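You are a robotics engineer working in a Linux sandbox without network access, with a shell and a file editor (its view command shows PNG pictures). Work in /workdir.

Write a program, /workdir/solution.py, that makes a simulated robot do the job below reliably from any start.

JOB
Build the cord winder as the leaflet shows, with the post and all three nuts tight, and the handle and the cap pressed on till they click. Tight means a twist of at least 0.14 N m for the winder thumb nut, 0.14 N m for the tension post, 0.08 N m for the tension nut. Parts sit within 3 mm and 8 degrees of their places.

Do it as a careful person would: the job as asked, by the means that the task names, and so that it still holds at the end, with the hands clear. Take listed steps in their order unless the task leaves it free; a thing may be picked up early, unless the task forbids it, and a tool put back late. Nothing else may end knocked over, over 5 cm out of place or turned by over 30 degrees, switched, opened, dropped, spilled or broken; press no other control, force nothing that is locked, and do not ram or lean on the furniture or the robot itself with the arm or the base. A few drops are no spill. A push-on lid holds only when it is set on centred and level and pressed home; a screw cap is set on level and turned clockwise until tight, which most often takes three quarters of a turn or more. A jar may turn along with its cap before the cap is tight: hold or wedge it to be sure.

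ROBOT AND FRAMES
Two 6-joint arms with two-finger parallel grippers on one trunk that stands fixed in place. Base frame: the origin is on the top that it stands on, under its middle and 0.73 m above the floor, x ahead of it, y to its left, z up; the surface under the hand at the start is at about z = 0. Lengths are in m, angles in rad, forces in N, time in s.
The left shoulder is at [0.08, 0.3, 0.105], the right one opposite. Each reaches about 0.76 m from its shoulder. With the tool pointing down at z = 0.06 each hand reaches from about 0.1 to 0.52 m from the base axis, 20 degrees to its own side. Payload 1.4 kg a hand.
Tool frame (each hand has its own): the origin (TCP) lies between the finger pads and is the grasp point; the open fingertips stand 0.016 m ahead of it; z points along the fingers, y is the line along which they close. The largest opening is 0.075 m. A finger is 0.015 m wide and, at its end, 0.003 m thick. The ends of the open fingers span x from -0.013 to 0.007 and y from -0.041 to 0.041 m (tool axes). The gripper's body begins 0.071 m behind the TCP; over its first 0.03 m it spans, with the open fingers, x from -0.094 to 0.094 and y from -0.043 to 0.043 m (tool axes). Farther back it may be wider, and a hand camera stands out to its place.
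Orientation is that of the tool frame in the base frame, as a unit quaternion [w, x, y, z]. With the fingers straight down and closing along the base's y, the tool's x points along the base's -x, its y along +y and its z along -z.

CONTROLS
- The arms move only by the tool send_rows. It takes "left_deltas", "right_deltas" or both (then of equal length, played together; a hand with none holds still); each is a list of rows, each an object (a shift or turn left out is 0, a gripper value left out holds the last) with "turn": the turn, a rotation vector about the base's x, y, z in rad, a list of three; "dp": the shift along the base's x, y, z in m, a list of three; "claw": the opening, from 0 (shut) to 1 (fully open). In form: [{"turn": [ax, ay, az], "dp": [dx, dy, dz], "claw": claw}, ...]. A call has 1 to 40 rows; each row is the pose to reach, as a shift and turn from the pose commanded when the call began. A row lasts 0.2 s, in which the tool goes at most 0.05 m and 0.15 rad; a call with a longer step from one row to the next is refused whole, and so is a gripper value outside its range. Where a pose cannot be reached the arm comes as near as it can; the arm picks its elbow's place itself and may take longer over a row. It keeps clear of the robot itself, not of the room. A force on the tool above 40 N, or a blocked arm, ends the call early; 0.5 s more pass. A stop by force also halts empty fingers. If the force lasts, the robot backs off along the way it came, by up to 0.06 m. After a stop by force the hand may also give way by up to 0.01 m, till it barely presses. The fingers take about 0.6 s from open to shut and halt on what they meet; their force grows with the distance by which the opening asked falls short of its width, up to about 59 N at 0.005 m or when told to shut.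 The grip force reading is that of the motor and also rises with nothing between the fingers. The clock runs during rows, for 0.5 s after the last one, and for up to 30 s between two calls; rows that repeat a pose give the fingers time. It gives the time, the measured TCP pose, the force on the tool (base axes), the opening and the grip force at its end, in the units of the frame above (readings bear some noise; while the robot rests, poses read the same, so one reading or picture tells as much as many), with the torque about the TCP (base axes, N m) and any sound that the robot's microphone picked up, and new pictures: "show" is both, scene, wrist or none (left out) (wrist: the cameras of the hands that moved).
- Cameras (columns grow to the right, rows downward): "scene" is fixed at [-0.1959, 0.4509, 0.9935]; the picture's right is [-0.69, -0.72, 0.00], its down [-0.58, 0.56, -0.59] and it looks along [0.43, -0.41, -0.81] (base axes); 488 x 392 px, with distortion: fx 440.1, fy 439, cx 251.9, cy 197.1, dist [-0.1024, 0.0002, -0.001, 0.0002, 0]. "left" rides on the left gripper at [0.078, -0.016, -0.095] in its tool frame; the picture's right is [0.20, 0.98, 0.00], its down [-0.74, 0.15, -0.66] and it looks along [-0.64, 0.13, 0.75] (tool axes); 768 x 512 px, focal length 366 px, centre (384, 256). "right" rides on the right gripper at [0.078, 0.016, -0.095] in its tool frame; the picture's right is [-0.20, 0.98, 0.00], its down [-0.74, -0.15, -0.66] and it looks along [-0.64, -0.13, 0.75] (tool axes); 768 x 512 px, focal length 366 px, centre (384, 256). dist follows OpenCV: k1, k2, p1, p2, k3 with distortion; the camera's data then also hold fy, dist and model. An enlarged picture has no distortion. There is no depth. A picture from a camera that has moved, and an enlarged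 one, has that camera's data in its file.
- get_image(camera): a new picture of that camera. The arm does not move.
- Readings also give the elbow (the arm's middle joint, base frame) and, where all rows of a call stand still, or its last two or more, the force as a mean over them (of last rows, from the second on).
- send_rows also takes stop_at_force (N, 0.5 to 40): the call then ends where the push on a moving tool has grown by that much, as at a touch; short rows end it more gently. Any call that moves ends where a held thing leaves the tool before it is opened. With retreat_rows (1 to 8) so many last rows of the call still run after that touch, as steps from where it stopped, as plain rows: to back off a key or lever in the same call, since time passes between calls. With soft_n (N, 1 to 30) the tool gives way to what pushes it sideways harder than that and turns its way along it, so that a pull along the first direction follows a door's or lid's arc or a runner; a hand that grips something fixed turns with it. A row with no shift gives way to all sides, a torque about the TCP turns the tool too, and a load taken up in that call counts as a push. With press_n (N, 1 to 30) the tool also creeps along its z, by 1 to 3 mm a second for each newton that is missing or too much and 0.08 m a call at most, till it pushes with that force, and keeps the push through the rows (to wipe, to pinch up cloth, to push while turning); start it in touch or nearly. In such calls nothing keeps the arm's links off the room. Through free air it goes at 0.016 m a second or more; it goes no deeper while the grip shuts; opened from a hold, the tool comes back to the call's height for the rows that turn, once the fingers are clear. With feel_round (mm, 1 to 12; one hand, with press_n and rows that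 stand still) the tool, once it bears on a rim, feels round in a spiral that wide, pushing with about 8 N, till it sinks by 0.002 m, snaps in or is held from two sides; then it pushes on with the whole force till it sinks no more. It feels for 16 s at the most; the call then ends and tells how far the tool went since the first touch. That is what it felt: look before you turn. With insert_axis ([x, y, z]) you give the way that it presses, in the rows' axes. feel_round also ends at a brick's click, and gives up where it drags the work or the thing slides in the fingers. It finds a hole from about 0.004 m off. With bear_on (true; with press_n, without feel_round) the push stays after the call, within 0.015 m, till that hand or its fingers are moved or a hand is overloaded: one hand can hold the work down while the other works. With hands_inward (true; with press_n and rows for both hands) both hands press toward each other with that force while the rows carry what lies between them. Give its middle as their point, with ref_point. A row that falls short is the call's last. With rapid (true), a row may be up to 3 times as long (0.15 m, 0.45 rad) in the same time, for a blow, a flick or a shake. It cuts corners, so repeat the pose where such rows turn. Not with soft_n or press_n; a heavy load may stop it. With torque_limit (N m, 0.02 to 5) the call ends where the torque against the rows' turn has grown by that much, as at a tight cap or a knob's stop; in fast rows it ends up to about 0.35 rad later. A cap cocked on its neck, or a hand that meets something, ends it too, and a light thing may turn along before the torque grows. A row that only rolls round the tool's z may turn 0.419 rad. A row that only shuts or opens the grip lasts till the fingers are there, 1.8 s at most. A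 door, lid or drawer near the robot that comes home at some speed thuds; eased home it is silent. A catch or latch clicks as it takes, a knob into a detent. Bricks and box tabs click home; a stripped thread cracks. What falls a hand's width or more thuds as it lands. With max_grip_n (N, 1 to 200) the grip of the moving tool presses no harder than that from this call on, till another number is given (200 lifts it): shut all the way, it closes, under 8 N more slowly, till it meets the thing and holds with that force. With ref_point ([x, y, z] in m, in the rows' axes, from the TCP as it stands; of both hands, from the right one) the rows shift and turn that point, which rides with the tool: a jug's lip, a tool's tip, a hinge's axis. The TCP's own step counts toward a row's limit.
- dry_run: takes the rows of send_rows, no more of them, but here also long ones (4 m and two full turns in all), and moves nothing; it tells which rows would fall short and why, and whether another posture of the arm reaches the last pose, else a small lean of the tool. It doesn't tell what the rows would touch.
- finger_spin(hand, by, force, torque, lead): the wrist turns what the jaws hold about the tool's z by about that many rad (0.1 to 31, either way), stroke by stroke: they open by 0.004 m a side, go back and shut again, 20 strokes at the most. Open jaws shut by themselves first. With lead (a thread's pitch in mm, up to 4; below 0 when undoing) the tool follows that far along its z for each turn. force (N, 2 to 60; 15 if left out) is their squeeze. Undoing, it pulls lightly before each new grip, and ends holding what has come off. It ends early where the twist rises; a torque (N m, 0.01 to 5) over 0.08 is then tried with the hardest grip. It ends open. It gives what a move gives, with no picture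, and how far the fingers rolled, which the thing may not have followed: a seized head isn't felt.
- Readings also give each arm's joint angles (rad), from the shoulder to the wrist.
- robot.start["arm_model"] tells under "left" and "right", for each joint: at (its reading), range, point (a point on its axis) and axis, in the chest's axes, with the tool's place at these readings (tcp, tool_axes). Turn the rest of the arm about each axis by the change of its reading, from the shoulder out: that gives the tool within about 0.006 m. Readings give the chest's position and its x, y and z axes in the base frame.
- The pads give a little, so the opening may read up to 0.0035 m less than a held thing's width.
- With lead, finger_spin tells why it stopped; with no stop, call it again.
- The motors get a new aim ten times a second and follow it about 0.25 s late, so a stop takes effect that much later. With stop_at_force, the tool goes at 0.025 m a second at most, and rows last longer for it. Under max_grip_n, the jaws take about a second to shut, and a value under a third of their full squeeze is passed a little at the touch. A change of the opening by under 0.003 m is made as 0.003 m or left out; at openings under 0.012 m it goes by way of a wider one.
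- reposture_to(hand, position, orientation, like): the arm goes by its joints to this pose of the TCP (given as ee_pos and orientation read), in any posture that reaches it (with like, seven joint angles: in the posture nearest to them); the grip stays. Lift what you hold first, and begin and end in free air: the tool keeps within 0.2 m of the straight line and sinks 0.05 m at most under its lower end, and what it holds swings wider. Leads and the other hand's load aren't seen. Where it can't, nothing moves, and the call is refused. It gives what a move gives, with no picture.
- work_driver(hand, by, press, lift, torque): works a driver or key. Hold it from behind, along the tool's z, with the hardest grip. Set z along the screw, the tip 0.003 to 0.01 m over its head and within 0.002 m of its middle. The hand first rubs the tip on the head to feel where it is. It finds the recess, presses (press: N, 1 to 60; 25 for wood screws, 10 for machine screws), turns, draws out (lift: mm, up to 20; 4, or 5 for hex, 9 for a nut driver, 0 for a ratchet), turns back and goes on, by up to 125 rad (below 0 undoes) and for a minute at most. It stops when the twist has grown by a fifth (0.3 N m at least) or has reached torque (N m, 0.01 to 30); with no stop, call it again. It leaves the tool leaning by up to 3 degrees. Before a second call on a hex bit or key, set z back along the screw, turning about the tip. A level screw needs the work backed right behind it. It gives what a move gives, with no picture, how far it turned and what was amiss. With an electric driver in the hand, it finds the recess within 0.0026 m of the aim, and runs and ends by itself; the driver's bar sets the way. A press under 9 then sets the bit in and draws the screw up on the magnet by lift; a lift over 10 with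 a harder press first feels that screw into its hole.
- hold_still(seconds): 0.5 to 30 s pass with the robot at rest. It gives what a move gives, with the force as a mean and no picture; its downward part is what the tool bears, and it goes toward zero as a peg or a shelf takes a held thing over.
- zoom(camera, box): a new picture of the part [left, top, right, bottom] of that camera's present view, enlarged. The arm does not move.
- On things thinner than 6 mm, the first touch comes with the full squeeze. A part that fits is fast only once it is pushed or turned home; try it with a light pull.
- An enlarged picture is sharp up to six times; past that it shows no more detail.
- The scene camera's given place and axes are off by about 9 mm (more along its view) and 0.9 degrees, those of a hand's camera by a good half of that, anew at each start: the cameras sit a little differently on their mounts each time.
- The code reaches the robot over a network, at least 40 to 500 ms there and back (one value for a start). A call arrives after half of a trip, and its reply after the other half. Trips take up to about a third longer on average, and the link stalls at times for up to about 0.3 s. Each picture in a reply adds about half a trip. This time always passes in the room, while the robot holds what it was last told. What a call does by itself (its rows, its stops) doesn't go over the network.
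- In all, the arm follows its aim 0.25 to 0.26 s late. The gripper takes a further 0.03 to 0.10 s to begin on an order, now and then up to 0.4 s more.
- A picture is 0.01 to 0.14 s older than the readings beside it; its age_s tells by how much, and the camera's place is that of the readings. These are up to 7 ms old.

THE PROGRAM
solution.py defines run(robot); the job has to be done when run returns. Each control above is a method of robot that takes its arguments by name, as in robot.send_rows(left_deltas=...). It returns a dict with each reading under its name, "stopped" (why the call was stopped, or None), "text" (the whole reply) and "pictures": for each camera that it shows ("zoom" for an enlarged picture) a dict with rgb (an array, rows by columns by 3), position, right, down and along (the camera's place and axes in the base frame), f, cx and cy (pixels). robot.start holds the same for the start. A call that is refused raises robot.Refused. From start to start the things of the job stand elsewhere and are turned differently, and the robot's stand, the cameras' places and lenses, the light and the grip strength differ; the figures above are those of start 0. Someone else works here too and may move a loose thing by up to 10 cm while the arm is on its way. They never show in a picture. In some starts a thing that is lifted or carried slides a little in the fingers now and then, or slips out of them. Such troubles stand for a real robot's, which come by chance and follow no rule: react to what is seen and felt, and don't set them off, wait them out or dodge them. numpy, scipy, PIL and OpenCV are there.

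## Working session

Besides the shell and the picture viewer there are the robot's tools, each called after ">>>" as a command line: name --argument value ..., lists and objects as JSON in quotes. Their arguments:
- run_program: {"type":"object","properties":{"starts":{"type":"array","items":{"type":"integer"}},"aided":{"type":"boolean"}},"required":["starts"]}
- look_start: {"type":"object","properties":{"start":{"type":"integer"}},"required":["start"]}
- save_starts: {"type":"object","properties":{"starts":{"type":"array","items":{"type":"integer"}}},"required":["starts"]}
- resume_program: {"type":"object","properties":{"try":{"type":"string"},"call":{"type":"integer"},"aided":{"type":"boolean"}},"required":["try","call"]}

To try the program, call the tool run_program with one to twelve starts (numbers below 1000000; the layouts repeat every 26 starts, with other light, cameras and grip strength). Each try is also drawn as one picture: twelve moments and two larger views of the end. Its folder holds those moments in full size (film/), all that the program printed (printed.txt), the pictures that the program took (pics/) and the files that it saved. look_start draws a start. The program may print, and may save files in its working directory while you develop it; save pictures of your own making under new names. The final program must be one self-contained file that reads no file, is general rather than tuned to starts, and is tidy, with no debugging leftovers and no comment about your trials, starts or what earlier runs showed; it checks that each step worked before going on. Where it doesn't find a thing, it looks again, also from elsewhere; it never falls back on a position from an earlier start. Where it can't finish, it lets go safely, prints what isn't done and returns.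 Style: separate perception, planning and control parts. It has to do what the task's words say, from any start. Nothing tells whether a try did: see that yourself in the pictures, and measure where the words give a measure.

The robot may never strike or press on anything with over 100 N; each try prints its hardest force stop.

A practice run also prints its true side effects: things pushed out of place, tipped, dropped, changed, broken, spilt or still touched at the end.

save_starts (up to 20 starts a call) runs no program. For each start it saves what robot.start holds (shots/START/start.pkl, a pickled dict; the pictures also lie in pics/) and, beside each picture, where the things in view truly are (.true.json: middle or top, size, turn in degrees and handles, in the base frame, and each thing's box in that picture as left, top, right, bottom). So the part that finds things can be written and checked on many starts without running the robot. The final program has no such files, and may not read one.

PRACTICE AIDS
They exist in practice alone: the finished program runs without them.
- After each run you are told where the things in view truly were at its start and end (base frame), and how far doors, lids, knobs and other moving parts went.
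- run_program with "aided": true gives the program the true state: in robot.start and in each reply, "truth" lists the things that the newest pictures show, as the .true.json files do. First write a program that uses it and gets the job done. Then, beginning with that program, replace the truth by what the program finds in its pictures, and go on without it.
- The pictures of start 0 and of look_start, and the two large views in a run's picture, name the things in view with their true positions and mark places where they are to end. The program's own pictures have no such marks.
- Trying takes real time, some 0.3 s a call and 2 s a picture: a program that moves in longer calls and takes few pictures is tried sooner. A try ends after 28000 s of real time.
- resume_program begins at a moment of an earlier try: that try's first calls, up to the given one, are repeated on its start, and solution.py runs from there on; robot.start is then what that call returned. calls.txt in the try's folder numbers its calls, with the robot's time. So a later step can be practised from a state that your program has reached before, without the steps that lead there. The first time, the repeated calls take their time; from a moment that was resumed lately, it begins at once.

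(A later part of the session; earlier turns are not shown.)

```bash
cd /workdir && cat src/k_job.py
```

```text
# ======================================================================================
# The job
# ======================================================================================

class Step:
    """One part of the leaflet and its place on the plate, or on the crank wheel where x is None (lengths in mm).

    gates: the heights over its place at which it has to find a way in.
    tooth: the turn in degrees by which to feel for teeth at the last gate. keyed: it has to line up with the pinion's flats.
    twist: the torque in N m that makes it tight. snaps: it is pressed on till it clicks.
    end: the height over its place to which the hand leads it before it is fastened or let go."""

    def __init__(self, name, kind, x, z, gates, tooth=0, keyed=False, twist=0.0, snaps=False, flipped=False, end=-3):
        self.name, self.kind, self.on_crank, self.keyed, self.twist, self.snaps = name, kind, x is None, keyed, twist, snaps
        self.place = pose(np.array([PIN_X if x is None else x, 0, z]) * MM) @ (kind.flip if flipped else np.eye(4))
        self.gates, self.tooth, self.fastens, self.end = np.array(gates) * MM, tooth * DEG, bool(twist or snaps), end * MM


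STEPS = [Step("reel pinion", PINION, REEL_X, 16, [80.4, 71.5]),
         Step("idler gear", IDLER, IDLER_X, 16, [26.4, 19.5, 9.4], tooth=4),
         Step("crank wheel", CRANK, CRANK_X, 16, [48, 39.5, 9.4], tooth=3),
         Step("crank handle", HANDLE, None, 38, [24], snaps=True, end=5),
         Step("idler cap", CAP, IDLER_X, 36.8, [5.6], snaps=True),
         Step("thumb nut on the crank wheel", THUMB_NUT, CRANK_X, 55, [9], twist=0.14, end=2),
         Step("drive flange", DRIVE_FLANGE, REEL_X, 29.5, [66.9, 56.5], keyed=True, end=7),
         Step("reel core", CORE, REEL_X, 35.3, [61.1, 5.6]),
         Step("top flange", TOP_FLANGE, REEL_X, 73, [23.4, 13, 5.7]),
         Step("thumb nut on the reel", THUMB_NUT, REEL_X, 87, [9.4], twist=0.14, end=2),
         Step("tension post", POST, POST_X, 5.9, [8.1], twist=0.14, end=1),
         Step("lower tension disc", DISC, POST_X, 46.7, [25.6], end=1.5),
         Step("upper tension disc", DISC, POST_X, 51.4, [24.6], flipped=True, end=1.5),
         Step("tension spring", SPRING, POST_X, 52.4, [23.6], end=1),
         Step("cord guide", GUIDE, SLOT_X, 2, [12]),
         Step("tension nut", TENSION_NUT, POST_X, 66, [10], twist=0.08, end=3)]


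class Handling:
    """Finds loose parts and gets them into a hand in the right way."""

    def __init__(self, rig, survey):
        self.rig, self.room, self.survey = rig, rig.room, survey
        self.misses = []

    def rooms(self, part):
        return {arm.model: self.rig.room_of(arm).without(part) for arm in self.rig.arms.values()}

    def takings(self, part, awkward=False):
        grasps = grasps_of(part, ground_of(part, self.room.things), awkward)
        found = [taking for arm, room in self.rooms(part).items() for taking in takings_of(arm, room, part, grasps)]
        for missed in (hand for hand in self.misses if np.linalg.norm(hand[:3, 3] - part.middle) < part.mesh.size + 15 * MM):
            for taking in found:
                taking.cost += 4 * np.exp(5 * (np.trace(missed[:3, :3].T @ (part.pose @ taking.grasp.hand)[:3, :3]) - 3))
        return sorted(found, key=lambda taking: taking.cost)

    def take(self, part, taking):
        """Take a part; a way of taking it that fails is avoided afterwards."""
        self.misses.append(part.pose @ taking.grasp.hand)
        hold = Hold.take(self.rig, part, taking)
        self.misses.pop()
        return hold

    def spots(self, part):
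        ground = np.argwhere(grown(self.survey.tabletop, -12)) * SEARCH_GRID.pitch + SEARCH_GRID.corner
        return free_spots(self.room.without(part), ground, list(self.rooms(part)), part)

    def find(self, kind, upright=1.0):
        """A loose part of a kind, freshly looked at; one with its z as upright as given is preferred."""
        for _ in range(5):
            if kind in self.survey.missing() and (kind is DISC or not self.survey.loose(kind)):
                self.survey.search([kind], self.survey.last_known.get(kind))
            parts = self.survey.loose(kind)
            if not parts:
                break
            part = min(parts, key=lambda part: -part.pose[2, 2] * upright)
            if self.survey.inspect(part):
                return part
        raise Trouble(f"the {kind.name} cannot be found")

    def plan(self, part, goal_for):
        """The cost of getting a part to a goal, the first taking, and the layover to which that leads, if any."""
        plans = []
        for awkward in (False, True):
            plans.append(plan_fetching(self.rooms(part), part, self.takings(part, awkward), goal_for, self.spots(part)))
            if plans[-1][1]:
                break
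        return plans[-1]

    def fetch(self, step, goal_for):
        """Take the step's part so that it can be brought to its goal, first turning it or making room if need be."""
        for _ in range(8):
            part = self.find(step.kind, step.place[2, 2])
            cost, taking, layover = self.plan(part, goal_for)
            DEV.say(' plan %.1f' % cost, taking and (taking.arm.side, round(taking.grasp.lean / DEG)), 'layover' if layover else '')  #DEV
            if taking is None:
                self.make_room(part, goal_for)
                continue
            hold = self.take(part, taking)
            if layover is None:
                return hold
            hold.set_down(layover.goal_for(hold.grasp))
        raise Trouble(f"the {step.kind.name} cannot be brought the right way up")

    def make_room(self, part, goal_for):
        """Make a part easier to take, by moving a neighbour aside or by sliding the part itself."""
        neighbours = sorted((other for other in self.survey.loose() if other is not part and other.kind is not DISC),
                            key=lambda other: np.linalg.norm(other.middle - part.middle) - other.mesh.size)[:4]
        if self.clear_for(lambda: self.plan(part, goal_for)[1], neighbours):
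            return
        for suffices in (True, False):
            if self.shove(part, suffices) or self.clear_for(functools.partial(self.plan_shove, part, suffices), neighbours):
                return
        raise Trouble(f"the {part.kind.name} cannot be taken as it lies")

    def clear_for(self, planner, neighbours):
        """Move one of some parts aside if the planner then finds a plan. Tells whether one was moved."""
        things = self.room.things
        for group in [[other] for other in neighbours] + [neighbours]:
            self.room.things = [thing for thing in things if thing not in group]
            helps = planner()
            self.room.things = things
            if helps and (any(self.set_aside(other) for other in group) or any(self.shove(other, False) for other in group)):
                return True
        return False

    def set_aside(self, part):
        """Move a part to a roomy place. Tells whether that could be done, or the part has gone by itself."""
        if not self.survey.inspect(part):
            return True
        layover = Layover(part, self.spots(part))
        for awkward in (False, True):
            taking = plan_transfer(self.rooms(part), self.takings(part, awkward), layover.goal_for)[1]
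            if taking:
                DEV.say(' aside', part.kind.name, taking.arm.side, round(taking.grasp.lean / DEG))  #DEV
                hold = self.take(part, taking)
                hold.set_down(layover.goal_for(hold.grasp))
                return True
        return False

    def plan_shove(self, part, suffices):
        """The taking behind a part and a way to slide it to a handier place, or None; suffices: it can be taken there."""
        rooms, ground = self.rooms(part), ground_of(part, self.room.things)
        if holders_near(self.room.things, part.kind, part.middle, 7 * MM):
            return None
        grasps = grasps_of(part, ground)
        for way in ways_to_ease(self.room.without(part), list(rooms), part):
            moved = Thing(part.mesh, shifted(part.pose, way), part.kind)
            if suffices and sum(len(takings_of(arm, room, moved, grasps)) for arm, room in rooms.items()) < 3:
                continue
            shoves = [shove_along(arm, Room([*room.things, part]), part, ground, way) for arm, room in rooms.items()]
            if any(shoves) and self.survey.tabletop[SEARCH_GRID.index(moved.middle)]:
                return min(filter(None, shoves), key=lambda taking: taking.cost), way
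        return None

    def shove(self, part, suffices):
        """Slide a part to a handier place. Tells whether there was a way to."""
        plan = self.plan_shove(part, suffices)
        if plan:
            DEV.say(' shove', part.kind.name, plan[0].arm.side, plan[1] * 1e3, 180 - tilt_of(part.pose @ plan[0].grasp.hand) / DEG)  #DEV
            Hold.shove(self.rig, part, *plan)
        return plan is not None

    def put_away(self, hold):
        """Leave a part that is in a hand at a roomy place, or else where it was taken."""
        lying = Thing(hold.part.mesh, hold.kind.flip, hold.kind)
        goal = Layover(lying, self.spots(hold.part)).goal_for(hold.grasp)
        hold.set_down(Goal(np.concatenate([goal.poses, hold.origin[None]]), np.r_[goal.costs, 20], goal.lift))


class Job:
    """Builds the winder step by step."""

    def __init__(self, robot):
        self.rig = Rig(robot)
        self.room, self.survey, self.handling = self.rig.room, None, None
        self.placed, self.fastened, self.done = {}, set(), []
        self.key_offsets = itertools.cycle(np.array([0, 30, 10, 40, -10, 20]) * DEG)

    def take_stock(self):
        """Find everything."""
        if self.survey is None:
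            self.survey = Survey(self.rig, *self.rig.get_bearings())
            self.handling = Handling(self.rig, self.survey)
        self.survey.search(KIT)
        self.room.put(LOW_THINGS)
        DEV.surveyed(self)  #DEV
        return True

    def persist(self, action, tries):
        """Repeat an action till it tells that it is done, recovering from troubles. Tells whether it came to that."""
        for _ in range(tries):
            try:
                self.recover()
                if action():
                    return True
            except Trouble as trouble:
                print("Trying again, as", trouble)
                self.rig.troubled = True
        return False

    def recover(self):
        """After a trouble, get the working hand empty and clear, and each arm's command known."""
        hold, arm = self.rig.hold, self.rig.working
        if hold and hold.part in self.survey.mounted:
            hold.let_go(30 * MM)
        elif hold and hold.is_held():
            hold.arm.rise(20 * MM)
            self.handling.put_away(hold)
        elif hold:
            hold.part.pose, self.rig.hold = hold.pose, None
            self.survey.forget(hold.part)
        if self.rig.troubled and arm:
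            arm.relax()
            arm.set_gap(min(arm.gap + 8 * MM * (arm.gap < self.rig.NARROW or arm.squeezing), FULL_OPENING))
            arm.rise(30 * MM)
        self.rig.troubled = False
        for arm in self.rig.arms.values():
            if arm.adrift:
                self.rig.use(arm)
                self.rig.park(arm)

    def clear_plate(self):
        """Move one loose part off the plate. Tells whether none is left that could be moved."""
        self.survey.track_down()
        plate = Room(self.room.of_shape(PLATE))
        for part in self.survey.loose():
            over = apply(part.pose, part.kind.skin[:, :3]) * [1, 1, 0] + 5 * MM * EZ
            if plate.gaps(over, 0.0, 10 * MM).min() < -4 * MM and self.handling.set_aside(part):
                return False
        return True

    def build(self):
        for step in STEPS:
            DEV.step(self, step)  #DEV
            self.persist(self.clear_plate, 8)
            if not self.persist(functools.partial(self.advance, step), 12):
                return
            self.done.append(step)

    def finish(self):
        """Let go, park the arms and tell what is not done."""
        self.persist(lambda: self.rig.working is None or self.rig.park(self.rig.working) is None, 4)
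        left = [step.name for step in STEPS if step not in self.done]
        print("Not done: " + ", ".join(left) if left else "The cord winder is built.")

    def built_in(self, kind):
        return next(part for part in self.placed.values() if part.kind is kind)

    def seat_of(self, step):
        return (self.built_in(CRANK).pose if step.on_crank else self.rig.calibration.plate) @ step.place

    def goal_of(self, step, grasp):
        """The ways to put a step's part, so held, in its place; one to be pressed or screwed is best held from above."""
        kind = step.kind
        turns = np.pi + np.arange(-75, 76, 7.5) * DEG if kind is CRANK else np.array([0, np.pi]) if kind is GUIDE else full_circle(24)
        costs = 3 * np.abs(turns - np.pi) * (kind is CRANK) + 2.0 * (step.fastens and grasp.lean > 10 * DEG)
        seat = self.seat_of(step) @ (kind.flip if kind.reversible and grasp.lean > 90 * DEG else np.eye(4))
        return Goal(spun(seat, turns), costs if grasp.width > Grasp.THIN else np.inf, step.gates[0] + 10 * MM)

    def advance(self, step):
        """Bring a step's part one stage on: onto its spindle, down to its seat, or fast. Tells whether it is built in."""
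        height = self.check(step) if step in self.placed else None
        if height is not None and height < 2.5 * MM and (step in self.fastened or not step.fastens):
            return True
        hold, seat = self.put_on(step) if height is None else self.retake(step, height)
        for gate in step.gates[1:]:
            if height is None or gate < height + 3 * MM:
                seat = hold.lead_through(seat, gate, step.tooth * (gate == step.gates[-1]))
            if seat is None:
                raise Trouble(f"the {step.name} does not go down")
        if step.keyed:
            flats = azimuth(self.built_in(PINION).pose[:3, 0]) + next(self.key_offsets)
            hold.line_up(shifted(seat, step.end * EZ), flats, step.kind.period)
            DEV.keyed(hold, flats)  #DEV
        elif height is not None or step.gates[-1] - 7 * MM > step.end:
            hold.glide(shifted(seat, step.end * EZ), 5 * MM)
        left = hold.pose
        if step.fastens and hold.grasp.lean < 12 * DEG:
            if hold.press_home() if step.snaps else Screwing(hold, seat, step.twist).run():
                self.fastened.add(step)
            left = seat
        hold.let_go(max(30 * MM, step.gates[0] - 12 * MM), left)
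        return False

    def sight_seat(self, step, arm, view, load=()):
        """The motion that takes a step's seat from where it is thought to be to where a view shows it."""
        shift, before = self.rig.misplacement(view, load), self.seat_of(step)
        if step.on_crank or step.keyed and load:
            wheel = self.built_in(CRANK if step.on_crank else PINION)
            picture = arm.enlarged(view, wheel.middle, wheel.mesh.size + 10 * MM)
            fit = fit_seated(view, picture, wheel.kind, shift @ wheel.pose, [*self.room.without(wheel).things, *load])
            DEV.say('  wheel', fit.support, fit.visible, difference(view.camera @ fit.pose, shift @ wheel.pose) * DEV.U6)  #DEV
            if fit.support > 0.35:
                seen = view.camera @ fit.pose
                wheel.pose = upright(*wheel.pose[:3, 3], azimuth((inv(shift) @ seen)[:3, 0]))
                if step.on_crank:
                    return shifted(shift, (apply(seen, step.place[:3, 3]) - apply(shift, before[:3, 3])) * [1, 1, 0])
        return shift

    def put_on(self, step):
        """Fetch the step's part and lead it past its first gate. Gives the hold and the seat as the hand finds it."""
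        hold = self.handling.fetch(step, functools.partial(self.goal_of, step))
        self.rig.listen()
        for _ in range(4):
            goal = self.goal_of(step, hold.grasp)
            turn = inv(self.seat_of(step)) @ hold.carry_over(goal)
            view, planned = hold.look(), self.seat_of(step) @ turn
            seat = self.sight_seat(step, hold.arm, view, [Thing(hold.part.mesh, hold.pose, hold.kind)]) @ planned
            DEV.hover(hold, seat, planned)  #DEV
            if tilt_of(hold.pose @ inv(seat)) > 8 * DEG:
                continue
            if step.kind is POST:
                hold.gauge(view, shifted(seat, step.gates[0] * EZ + 9 * MM * self.rig.calibration.plate[:3, 0]))
            found = hold.lead_through(seat, step.gates[0])
            if found is not None and not (step.kind.tips and hold.has_tipped()):
                self.placed[step] = hold.part
                self.survey.mounted.add(hold.part)
                self.fastened.discard(step)
                return hold, found
            hold.arm.withdraw(goal.lift - hold.height_over(seat))
        raise Trouble(f"the {step.name} does not go on")

    def retake(self, step, height):
        """Grip a part that is on its spindle at a height over its seat; a part to be fastened is gripped from above."""
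        part = self.placed[step]
        ground = part.kind.bottom(part.pose) - 5 * MM * (part.kind is DISC)
        grasps = [grasp for grasp in grasps_of(part, ground) if grasp.lean < 10 * DEG or not step.fastens]
        takings = [taking for arm, room in self.handling.rooms(part).items() for taking in takings_of(arm, room, part, grasps)]
        if not takings:
            raise Trouble(f"the {step.name} cannot be gripped where it is")
        taking = min(takings, key=lambda taking: taking.cost + 3 * taking.grasp.lean)
        arm = self.rig.arms[taking.arm.side]
        part.pose = self.sight_seat(step, arm, Hold.hover(self.rig, arm, part, taking)) @ part.pose
        Hold.come_down(arm, part, taking.grasp)
        return Hold.close(self.rig, arm, part, taking.grasp), shifted(part.pose, -height * EZ)

    def check(self, step):
        """How high over its seat a placed part is seen to be; None if it is not there after all."""
        part, avoid, best = self.placed[step], [], None
        rises = np.unique(np.round(np.r_[0, 4 * MM, 8 * MM, step.gates[1:], step.gates[0] - 4 * MM], 3))
        for attempt in range(3):
            arm = self.rig.working
            near = arm and not attempt and np.linalg.norm(arm.hand[:3, 3] - part.middle) < 0.13
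            arm, view = (arm, self.rig.look(arm)) if near else self.rig.look_at(part.middle, part.mesh.size, avoid)
            avoid.append(unit(view.camera[:3, 3] - part.middle))
            seat = self.seat_of(step)
            seat = turned(seat, (azimuth(part.pose[:3, 0]) - azimuth(seat[:3, 0])) * EZ)
            shown = self.sight_seat(step, arm, view) @ seat
            picture = arm.enlarged(view, part.middle, part.mesh.size + 12 * MM + 0.5 * rises[-1])
            others = self.room.without(part).things
            fit = fit_seated(view, picture, step.kind, shown, others, rises)
            seen = Thing(part.mesh, view.camera @ fit.pose, part.kind)
            miss = difference(seen.pose, shown)
            DEV.checked(view, step, fit, miss, shown)  #DEV
            if fit.visible > 0.25 and np.linalg.norm(miss[:2]) < 3.5 * MM and Scan(view).has_colour(seen, others):
                best = max(best or (0,), (fit.support, miss[2], miss[5]))
                if fit.support > 0.4 and miss[2] < 2.5 * MM or fit.support > 0.5 and step.fastens and step not in self.fastened:
                    break
        if best is None or best[0] < 0.3:
            self.survey.forget(self.placed.pop(step))
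            return None
        _, height, turn = best
        seat = self.seat_of(step)
        seat = turned(seat, (azimuth(part.pose[:3, 0]) - azimuth(seat[:3, 0]) + turn * (not step.keyed)) * EZ)
        part.pose = shifted(seat, height * (height > 2.5 * MM) * EZ)
        return height


def run(robot):
    job = Job(robot)
    DEV.job = job  #DEV
    if job.persist(job.take_stock, 5):
        job.build()
    job.finish()
```

```bash
cd /workdir && cat src/j_skills.py src/i_rig.py
```

```text
# ======================================================================================
# Control: taking, leaving and fitting parts
# ======================================================================================

class Hold:
    """A part in a hand."""

    def __init__(self, rig, arm, part, grasp):
        self.rig, self.arm, self.part, self.kind, self.grasp = rig, arm, part, part.kind, grasp
        self.origin, rig.hold = part.pose, self
        rig.room.things.remove(part)

    @classmethod
    def take(cls, rig, part, taking):
        """Grip a loose part and lift it."""
        arm = cls.reach_for(rig, part, taking)
        hold = cls.close(rig, arm, part, taking.grasp)
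        arm.withdraw(Taking.LIFT, Taking.DRAW)
        return hold

    @classmethod
    def shove(cls, rig, part, taking, way):
        """Slide a loose part along a way with the shut fingers."""
        arm = cls.reach_for(rig, part, taking)
        arm.glide(shifted(part.pose @ taking.grasp.hand, 1.1 * way), 4 * MM)
        part.pose = shifted(part.pose, way)
        arm.glide(shifted(arm.hand, 4 * MM * (EZ - unit(way))))
        arm.withdraw(Taking.LIFT, Taking.DRAW)

    @classmethod
    def reach_for(cls, rig, part, taking):
        """Go over a loose part, look at it once more and come down, feeling for the ground if it is near. Gives the arm."""
        arm, grasp, others = rig.arms[taking.arm.side], taking.grasp, rig.room.without(part).things
        below = room_below(part, grasp, taking.gap, ground_of(part, others))
        view = cls.hover(rig, arm, part, taking)
        rig.sight_board(view)
        picture = arm.enlarged(view, part.middle, part.mesh.size + 14 * MM)
        fit = refit_part(view, picture, part, 13 * MM, others, rig.height_doubt(view, part.middle))
        DEV.note('refit', view, part=part, fit=fit)  #DEV
        if fit.support < 0.3:
            raise Trouble(f"the {part.kind.name} is not where it was")
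        part.pose = view.camera @ fit.pose
        cls.come_down(arm, part, grasp)
        sunk = arm.touch_down(part.pose @ grasp.hand, Grasp.PAD, below, 9 * MM) if below < 4.5 * MM else None
        DEV.say('  touch below %.1f' % (below * 1e3), sunk and sunk * 1e3, arm.force)  #DEV
        if sunk is not None:
            if sunk < below - 7 * MM:
                raise Trouble(f"the fingers met something over the {part.kind.name}")
            part.pose = along_sight(view, part.pose, part.middle, below - sunk)
            arm.glide(shifted(part.pose @ grasp.hand, -min(below, 0.7 * MM) * EZ))
        return arm

    @staticmethod
    def hover(rig, arm, part, taking):
        rig.use(arm)
        rig.travel(arm, arm.model.solve(backed_off(part.pose @ taking.grasp.hand, Taking.LIFT, Taking.DRAW)), taking.gap)
        return rig.look(arm)

    @staticmethod
    def come_down(arm, part, grasp):
        goal = part.pose @ grasp.hand
        arm.glide(backed_off(goal, Taking.LIFT + 2 * MM), 10 * MM)
        arm.trim(Grasp.PAD, apply(goal, Grasp.PAD), 1.5 * MM, 2)
        arm.glide(goal, 7 * MM)
        if (apply(arm.hand, Grasp.PAD) - apply(goal, Grasp.PAD))[2] > 7 * MM:
            raise Trouble(f"the fingers met something over the {part.kind.name}")

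    @classmethod
    def close(cls, rig, arm, part, grasp):
        miss = arm.settle(part.pose @ grasp.hand, Grasp.PAD)
        arm.grip(part.kind.squeeze)
        DEV.say('  closed gap %.1f of %.1f' % (arm.gap * 1e3, grasp.width * 1e3), miss * 1e3, arm.force)  #DEV
        if not -4.5 * MM < arm.gap - grasp.width < 2.5 * MM:
            raise Trouble(f"the fingers did not close on the {part.kind.name}")
        return cls(rig, arm, part, grasp.closed(inv(part.pose) @ arm.hand))

    @property
    def pose(self):
        return self.arm.hand @ inv(self.grasp.hand)

    @property
    def foot(self):
        """The middle of the part's lower end, in the hand's frame."""
        return apply(inv(self.grasp.hand), self.kind.height * EZ * (self.pose[2, 2] < 0))

    def is_held(self):
        return self.arm.gap > max(self.grasp.width - 9 * MM, 0.25 * self.grasp.width)

    def look(self):
        """Find how the part sits between the fingers. Gives the view."""
        if not self.is_held():
            raise Trouble(f"the {self.kind.name} has slipped out")
        view = self.rig.look(self.arm)
        picture = self.arm.enlarged(view, apply(self.pose, self.part.mesh.centre), self.part.mesh.size + 6 * MM)
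        fit = fit_load(view, picture, self.kind, self.grasp.hand)
        DEV.say('  load sup %.2f' % fit.support, difference(self.arm.model.mount @ fit.pose, inv(self.grasp.hand)) * DEV.U6)  #DEV
        DEV.note('load', view, part=self.part, fit=fit, hand=self.grasp.hand)  #DEV
        if fit.support > 0.25:
            self.grasp = Grasp(self.kind, inv(self.arm.model.mount @ fit.pose), self.grasp.width)
        return view

    def carry_over(self, goal):
        """Carry the part to the lift above the best pose of a goal. Gives that pose."""
        cost, T = goal.best(self.arm.model, self.rig.room_of(self.arm), self.grasp)
        if cost == np.inf:
            cost, T = goal.best(self.arm.model, self.rig.room_of(self.arm), self.grasp, -3 * MM)
        if cost == np.inf:
            raise Trouble(f"the {self.kind.name} cannot be left as it is held")
        self.rig.travel(self.arm, self.arm.model.solve(shifted(T, goal.lift * EZ) @ self.grasp.hand), load=self.grasp.load)
        return T

    def glide(self, T, pace=15 * MM):
        self.arm.glide(T @ self.grasp.hand, pace)

    def release(self):
        self.arm.relax()
        self.arm.set_gap(min(self.grasp.width + Grasp.ROOM_TO_LEAVE + MM, FULL_OPENING))

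    def let_go(self, lift, T=None):
        """Leave the part, which then is at the pose T if that is known better than the hand tells."""
        self.part.pose = self.pose if T is None else T
        self.release()
        self.rig.hold = None
        self.rig.room.things.append(self.part)
        self.arm.withdraw(lift)

    def set_down(self, goal):
        T = self.carry_over(goal)
        self.look()
        self.glide(shifted(T, 6 * MM * EZ))
        self.arm.touch_down(T @ self.grasp.hand, self.foot, -MM, 7 * MM)
        self.let_go(goal.lift, self.kind.grounded(self.pose, self.kind.bottom(T)))

    def gauge(self, view, T):
        """Correct how deep the part is thought to sit in the hand, by standing it where its pose is known to be T."""
        self.glide(shifted(T, 7 * MM * EZ), 8 * MM)
        sunk = self.arm.touch_down(T @ self.grasp.hand, self.foot, 0.0, 6 * MM)
        DEV.say('  gauge', sunk and sunk * 1e3)  #DEV
        if sunk is not None and abs(sunk) < 6 * MM:
            sight = apply(self.pose, self.part.mesh.centre) - apply(self.arm.hand, view.arm.mount[:3, 3])
            self.grasp.hand = inv(shifted(self.pose, sight * sunk / min(sight[2], -0.05))) @ self.arm.hand
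        self.glide(shifted(T, 4 * MM * EZ))

    def has_tipped(self):
        """Whether a new look shows that the part has turned between the fingers."""
        before = self.grasp.hand[2, :3]
        self.look()
        return angle_between(before, self.grasp.hand[2, :3]) > 9 * DEG

    def height_over(self, T):
        """How high the part's foot is over where it would be in the pose T."""
        return (apply(self.arm.hand, self.foot) - apply(T @ self.grasp.hand, self.foot))[2]

    def poise(self, T):
        """Bring the part down to a pose in free air, its foot truly over its place. Gives how far the arm droops."""
        droop = 0.0
        if not -1.2 * MM < self.height_over(T) < 3 * MM:
            self.glide(shifted(T, 3 * MM * EZ), 8 * MM)
            droop = np.clip(3 * MM - self.height_over(T), -MM, 6 * MM)
            self.glide(shifted(T, droop * EZ), 3 * MM)
        self.arm.trim(self.foot, apply(T @ self.grasp.hand, self.foot), 0.5 * MM, 4)
        return droop

    def can_be_at(self, T):
        """Whether the hand can hold the part in a pose, with room to spare for the joints."""
        body = self.rig.body(self.arm)
        q = self.arm.model.solve(np.array([shifted(T, rise * EZ) for rise in (0, 6 * MM)]) @ self.grasp.hand)
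        return body.reaches(q).all() and body.clearance(q).min() > -MM

    def line_up(self, T, wanted, period):
        """Turn the part at the pose T till it points in a wanted direction, give or take whole periods."""
        least = wrap((wanted - azimuth(T[:3, 0])) * 2 * np.pi / period) * period / (2 * np.pi)
        goal = next((each for each in spun(T, np.array([least, least - np.sign(least) * period])) if self.can_be_at(each)), T)
        for each in (T, goal):
            self.glide(shifted(each, 4 * MM * EZ), 8 * MM)
        self.poise(goal)

    def lead_through(self, seat, gate, tooth=0.0):
        """Lower the part past a height over its seat at which it may catch. Gives the seat as turned, or None."""
        random = np.random.default_rng(round(self.arm.reply["clock"]))
        for attempt in range(10 if tooth else 6):
            aim = turned(seat, tooth * ((attempt + 1) // 2) * (-1) ** attempt * EZ)
            if attempt > 1 and not tooth:
                aim = shifted(aim, heading(random.uniform(0, 2 * np.pi)) * 0.35 * MM * attempt)
            if attempt and tooth and not self.can_be_at(shifted(aim, gate * EZ)):
                continue
            droop = self.poise(shifted(aim, (gate + 2.5 * MM) * EZ))
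            e0 = apply(self.arm.hand, self.foot) - apply(aim @ self.grasp.hand, self.foot)  #DEV
            self.glide(shifted(aim, (gate + min(droop, 2 * MM) - 7 * MM) * EZ), 2.5 * MM)
            DEV.gate(self, gate, attempt, e0, apply(self.arm.hand, self.foot) - apply(aim @ self.grasp.hand, self.foot), droop)  #DEV
            if self.height_over(aim) < gate - 2.8 * MM:
                return aim
            if self.kind.tips and self.has_tipped():
                break
        return None

    def press_home(self):
        """Press down ever harder till the part clicks. Tells whether it did."""
        arm = self.arm
        arm.grip(200)
        for force in (8, 15, 22, 28, 34, 40, 45):
            if self.rig.clicked() or arm.force[2] > 32:
                break
            arm.exert(self.pose[:3, 3], -force * EZ)
            DEV.say('  press', force, arm.force, self.pose[2, 3] * 1e3, arm.heard)  #DEV
        return self.rig.clicked()


class Screwing:
    """Turns a part that sits on its thread home, stroke by stroke, and tightens it."""

    def __init__(self, hold, seat, twist):
        self.hold, self.arm, self.axis, self.twist = hold, hold.arm, seat[:3, 3], twist
        self.body = hold.rig.body(hold.arm, hold.grasp.width + Grasp.ROOM_TO_LEAVE + MM)
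        self.squeeze = 80 * twist + 4

    def arc_of(self, hand):
        return arc_nearest(screwing_arcs(self.body, hand, self.axis, MM))

    def run(self):
        """Tells whether the part has become tight."""
        arm, kind = self.arm, self.hold.kind
        self.start_thread()
        hand = turned(arm.hand, swing_between(arm.hand[:3, 2], -EZ))
        hand[:3, 3] = self.axis + (kind.waists[0, 1] + 2 * MM + FINGER_TIP[0, 2]) * EZ
        arc = self.arc_of(hand)
        if arc is None:
            raise Trouble(f"there is no room to turn the {kind.name}")
        self.hold.release()
        at, turned_by = np.clip(0, *arc), 0.0
        arm.glide(turned(hand, at * EZ))
        DEV.say('  arc', np.array(arc) / DEG)  #DEV
        while turned_by < 16 * 2 * np.pi:
            arm.circle(hand, self.axis, at, arc[1])
            arm.grip(self.squeeze)
            if not self.hold.is_held():
                raise Trouble(f"the {kind.name} is not on its thread")
            stiff = self.stroke(hand, arc[1], arc[0])
            turned_by += arc[1] - arc[0]
            self.hold.release()
            at = self.angle_of(hand, arc[0])
            if stiff or turned_by > 7 * 2 * np.pi:
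                start = min(arc[0] + 100 * DEG, arc[1])
                arm.circle(hand, self.axis, at, start)
                if self.tighten(hand, start, arc[0]):
                    return True
                self.hold.release()
                at = self.angle_of(hand, start)
        return False

    def angle_of(self, hand, near):
        """By how much the hand is turned from a pose."""
        return near + wrap(azimuth(self.arm.hand[:3, 0]) - azimuth(hand[:3, 0]) - near)

    def start_thread(self):
        """Press lightly while turning the part back and then forward, without letting go of it."""
        hand = shifted(self.arm.hand, (self.axis - self.hold.pose[:3, 3]) * [1, 1, 0])
        arc = self.arc_of(hand)
        if arc and arc[0] <= 0 <= arc[1]:
            self.arm.grip(self.squeeze)
            self.stroke(hand, 0, arc[1], 2.5)
            self.stroke(hand, arc[1], arc[0], 2.5)

    def stroke(self, hand, start, end, force=1.5):
        """Turn with a light grip, in which a seated part slips. Tells whether the part resisted."""
        try:
            self.arm.circle(hand, self.axis, start, end, force)
        except Trouble:
            DEV.say('  stroke stopped', self.arm.reply['stopped'])  #DEV
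            if np.linalg.norm(self.arm.force) > 20:
                raise
            return True
        DEV.stroke(self, hand, end)  #DEV
        return self.arm.twist > 0.07 + 0.35 * self.twist

    def tighten(self, hand, start, end):
        """Turn by small steps with the hardest grip. Tells whether the twist rose well over what makes the part tight."""
        arm, enough, twists = self.arm, 0.11 + 1.8 * self.twist, [0.0]
        arm.grip(200)
        for angle in np.arange(start - 4 * DEG, end, -4 * DEG):
            arm.follow(arm.model.solve(turned(hand, angle * EZ)[None]))
            twists.append(arm.twist)
            DEV.twisted(self, hand, angle)  #DEV
            if twists[-1] > enough or len(twists) > 8 and max(twists) < 0.14:
                break
        return max(twists) > 0.85 * enough


# ======================================================================================
# Control: getting about and looking
# ======================================================================================

class Rig:
    """Both arms in the room. One of them works at a time, while the other is parked."""

    NARROW = 15 * MM
    # Joint angles of the right arm, mirrored for the left one.
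    PARKED = np.array([0, -0.45, 0.4, -0.1, 0, 0])
    FIRST_VIEWS = np.array([[0.3, -0.2, -0.1, -0.1, 0.6, -1.9], [0.75, -0.55, 0.45, -0.1, 0, 0],
                            [1.05, -0.4, 0.2, -0.15, -0.6, 1.9], [0.55, -0.35, 0.1, -0.15, -0.8, 1.9]])

    def __init__(self, robot):
        self.calibration = Calibration(robot.start)
        self.arms = {side: Arm(robot, model) for side, model in self.calibration.arms.items()}
        self.room = Room([Thing(POLE, np.eye(4))] + [Thing(SHOULDER, upright(*arm.kinematics.origin[:2])) for arm in self.arms.values()])
        self.postures = {side: random_postures(arm.model) for side, arm in self.arms.items()}
        self.working, self.hold, self.troubled, self.last_view = None, None, False, {}

    @staticmethod
    def sided(arm, q):
        return q * (1 if arm.side == "right" else np.array([-1, 1, 1, 1, -1, -1]))

    def other(self, arm):
        return self.arms["left" if arm.side == "right" else "right"]

    def room_of(self, arm):
        """The room with the other arm parked in it."""
        return Room([*self.room.things, Thing(FOLDED_ARM, upright(*self.other(arm).kinematics.origin[:2]))])

    def body(self, arm, gap=0.0, load=None, without=()):
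        return Body(arm.model, self.room_of(arm).without(*without), max(gap, arm.gap), load)

    def use(self, arm):
        if self.working not in (None, arm):
            self.park(self.working)
        self.working = arm

    def park(self, arm):
        """Fold an arm up; if it is adrift, the robot makes the last of that move by itself."""
        self.travel(arm, self.sided(arm, self.PARKED + [0.2 * arm.adrift, 0, 0, -0.1 * arm.adrift, 0, 0]))
        if arm.adrift:
            arm.reposture(self.PARKED)
        self.working = None

    def travel(self, arm, q, gap=None, load=None, without=()):
        """Go to joint angles by a free route, setting the fingers to a gap on the way."""
        route = self.body(arm, gap or 0.0, load, without).route(arm.q, q)
        if route is None:
            raise Trouble(f"there is no free way for the {arm.side} arm")
        arm.move(route, claw=gap)

    def look(self, arm):
        self.last_view[arm.side] = view = arm.view()
        DEV.view(self, view)  #DEV
        return view

    def listen(self):
        for arm in self.arms.values():
            arm.heard = ""

    def clicked(self):
        """Whether something has clicked since the robot began to listen."""
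        return any(word in arm.heard for arm in self.arms.values() for word in ("snap", "click"))

    def first_views(self, arm, yaw):
        """Look over the middle of the table from near the shoulder, turned by a yaw."""
        views = []
        self.use(arm)
        for q, gap in zip(self.sided(arm, self.FIRST_VIEWS + [yaw, 0, 0, 0, 0, 0]), (30 * MM, self.NARROW, FULL_OPENING, self.NARROW)):
            route = first_reachable(self.body(arm, gap), arm.q, q[None])
            if route:
                arm.move(route, claw=gap)
                views.append(self.look(arm))
        return views

    def get_bearings(self):
        """Find the plate, the leaflet, the board and the arms' errors. Gives the leaflet's stand and the views taken."""
        views, stand = [], None
        for arm in self.arms.values():
            own = []
            for yaw in (0, 0.3, -0.3, 0.6):
                own += self.first_views(arm, yaw)
                arm.model.mount, support = fit_mount(own[-4:]) if own else (arm.model.mount, 0.0)
                waiting = own if support > 0.35 else []
                for _ in range(2):
                    waiting = [view for view in waiting if not sight_plate(self.calibration, view)]
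                if stand is None and own:
                    stand = find_leaflet(views + own)
                    if stand is not None:
                        self.put_leaflet(stand)
                        self.room.put(TALL_THINGS, stand)
                        self.room.put(LOW_THINGS, np.eye(4))
                if support > 0.35 and stand is not None and self.calibration.plate is not None:
                    break
            else:
                raise Trouble(f"the {arm.side} camera does not show its fingers, the plate and the leaflet")
            self.room.put(PLATE, self.calibration.plate)
            views += own + self.calibrate(arm, 6)
        self.calibration.anchor()
        stand = next(T for T in (find_leaflet(views[::2]), stand) if T is not None)
        self.put_leaflet(stand)
        self.room.put(PLATE, self.calibration.plate)
        self.room.put(TALL_THINGS)
        return stand, views

    def put_leaflet(self, stand):
        self.room.put(LEAFLET, stand @ LEAFLET_FACE)
        self.room.put(BEHIND_LEAFLET, stand)

    def calibrate(self, arm, count):
        """Look at the plate from the postures that tell most about the arm."""
        plate, postures, views = self.calibration.plate, self.postures[arm.side], []
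        outline = apply(plate, lattice(np.linspace(-150, 120, 6), [-45, 45], [PLATE_TOP]) * MM)
        quality = sharpness(self.last_view[arm.side], postures, outline)
        worth = np.sqrt(np.minimum(quality, 1.3).mean(1)) * ((quality > 0).mean(1) > 0.7)
        choice = np.argsort(-worth * np.random.default_rng(2).uniform(0.7, 1, len(worth)))[:min(300, (worth > 0).sum())]
        self.use(arm)
        choice = choice[self.body(arm).clearance(postures[choice]) > Body.MARGIN + 4 * MM][:80]
        for _ in range(min(count, len(choice))):
            choice = np.array(sorted(choice, key=lambda i: -worth[i] * self.calibration.gain(arm.side, postures[i])))
            route = first_reachable(self.body(arm), arm.q, postures[choice])
            if route is None:
                break
            arm.move(route)
            choice = choice[np.abs(postures[choice] - route[-1]).max(1) > 0.01]
            views.append(self.look(arm))
            sight_plate(self.calibration, views[-1])
        return views

    def look_at(self, point, radius, avoid=(), axis=None):
        """Bring a camera near a point, looking from none of the directions to avoid. Gives its arm and the view."""
        def remoteness(arm):
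            distance = np.linalg.norm((arm.kinematics.origin - point)[:2])
            return max(distance, 0.45) - 0.01 * (arm is self.working) + 0.001 * distance

        for arm in sorted(self.arms.values(), key=remoteness):
            body = self.body(arm, self.NARROW)
            route = first_reachable(body, arm.q, viewing_postures(body, arm.q, point, radius, avoid, axis))
            if route:
                self.use(arm)
                arm.move(route, claw=self.NARROW)
                return arm, self.look(arm)
        raise OutOfSight("no camera can be brought near enough")

    def sight_board(self, view):
        """Improve the calibration with the board's edges, if the view shows enough of them."""
        for board in self.room.of_shape(BOARD):
            spread = 9 * self.calibration.doubt(view, board.middle) + spread_of(3 * MM, 0.5 * DEG)
            fit = fit_in_view(view, BOARD, board.pose, spread, (16, 11, 7, 4, 2.5, 2), count=900)
            DEV.say('  board sup %.2f vis %.2f' % (fit.support, fit.visible), difference(view.camera @ fit.pose, board.pose) * DEV.U6)  #DEV
            if fit.support > 0.45 and fit.visible > 0.3:
                self.calibration.add(view, fit, 0.0)

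    def height_doubt(self, view, point):
        """How far off the view may be in the height of a point."""
        up = view.camera[2, :3]
        return 1.5 * np.sqrt(up @ self.calibration.doubt(view, point)[:3, :3] @ up) + 0.5 * MM

    def misplacement(self, view, load=()):
        """The motion that takes things on the plate from where they are to where this view shows them."""
        plate, back = self.calibration.plate, inv(view.camera)
        near = [thing for thing in (*self.room.things, *load) if thing.kind and np.linalg.norm(thing.middle - plate[:3, 3]) < 0.22]
        fit = fit_in_view(view, PLATE, plate, 9 * self.calibration.doubt(view, plate[:3, 3]), (7, 5, 3, 2, 2),
                          others=[(thing.mesh, back @ thing.pose) for thing in near], count=1000)
        if fit.support < 0.4:
            return np.eye(4)
        self.calibration.add(view, fit)
        return view.camera @ fit.pose @ inv(plate)
```

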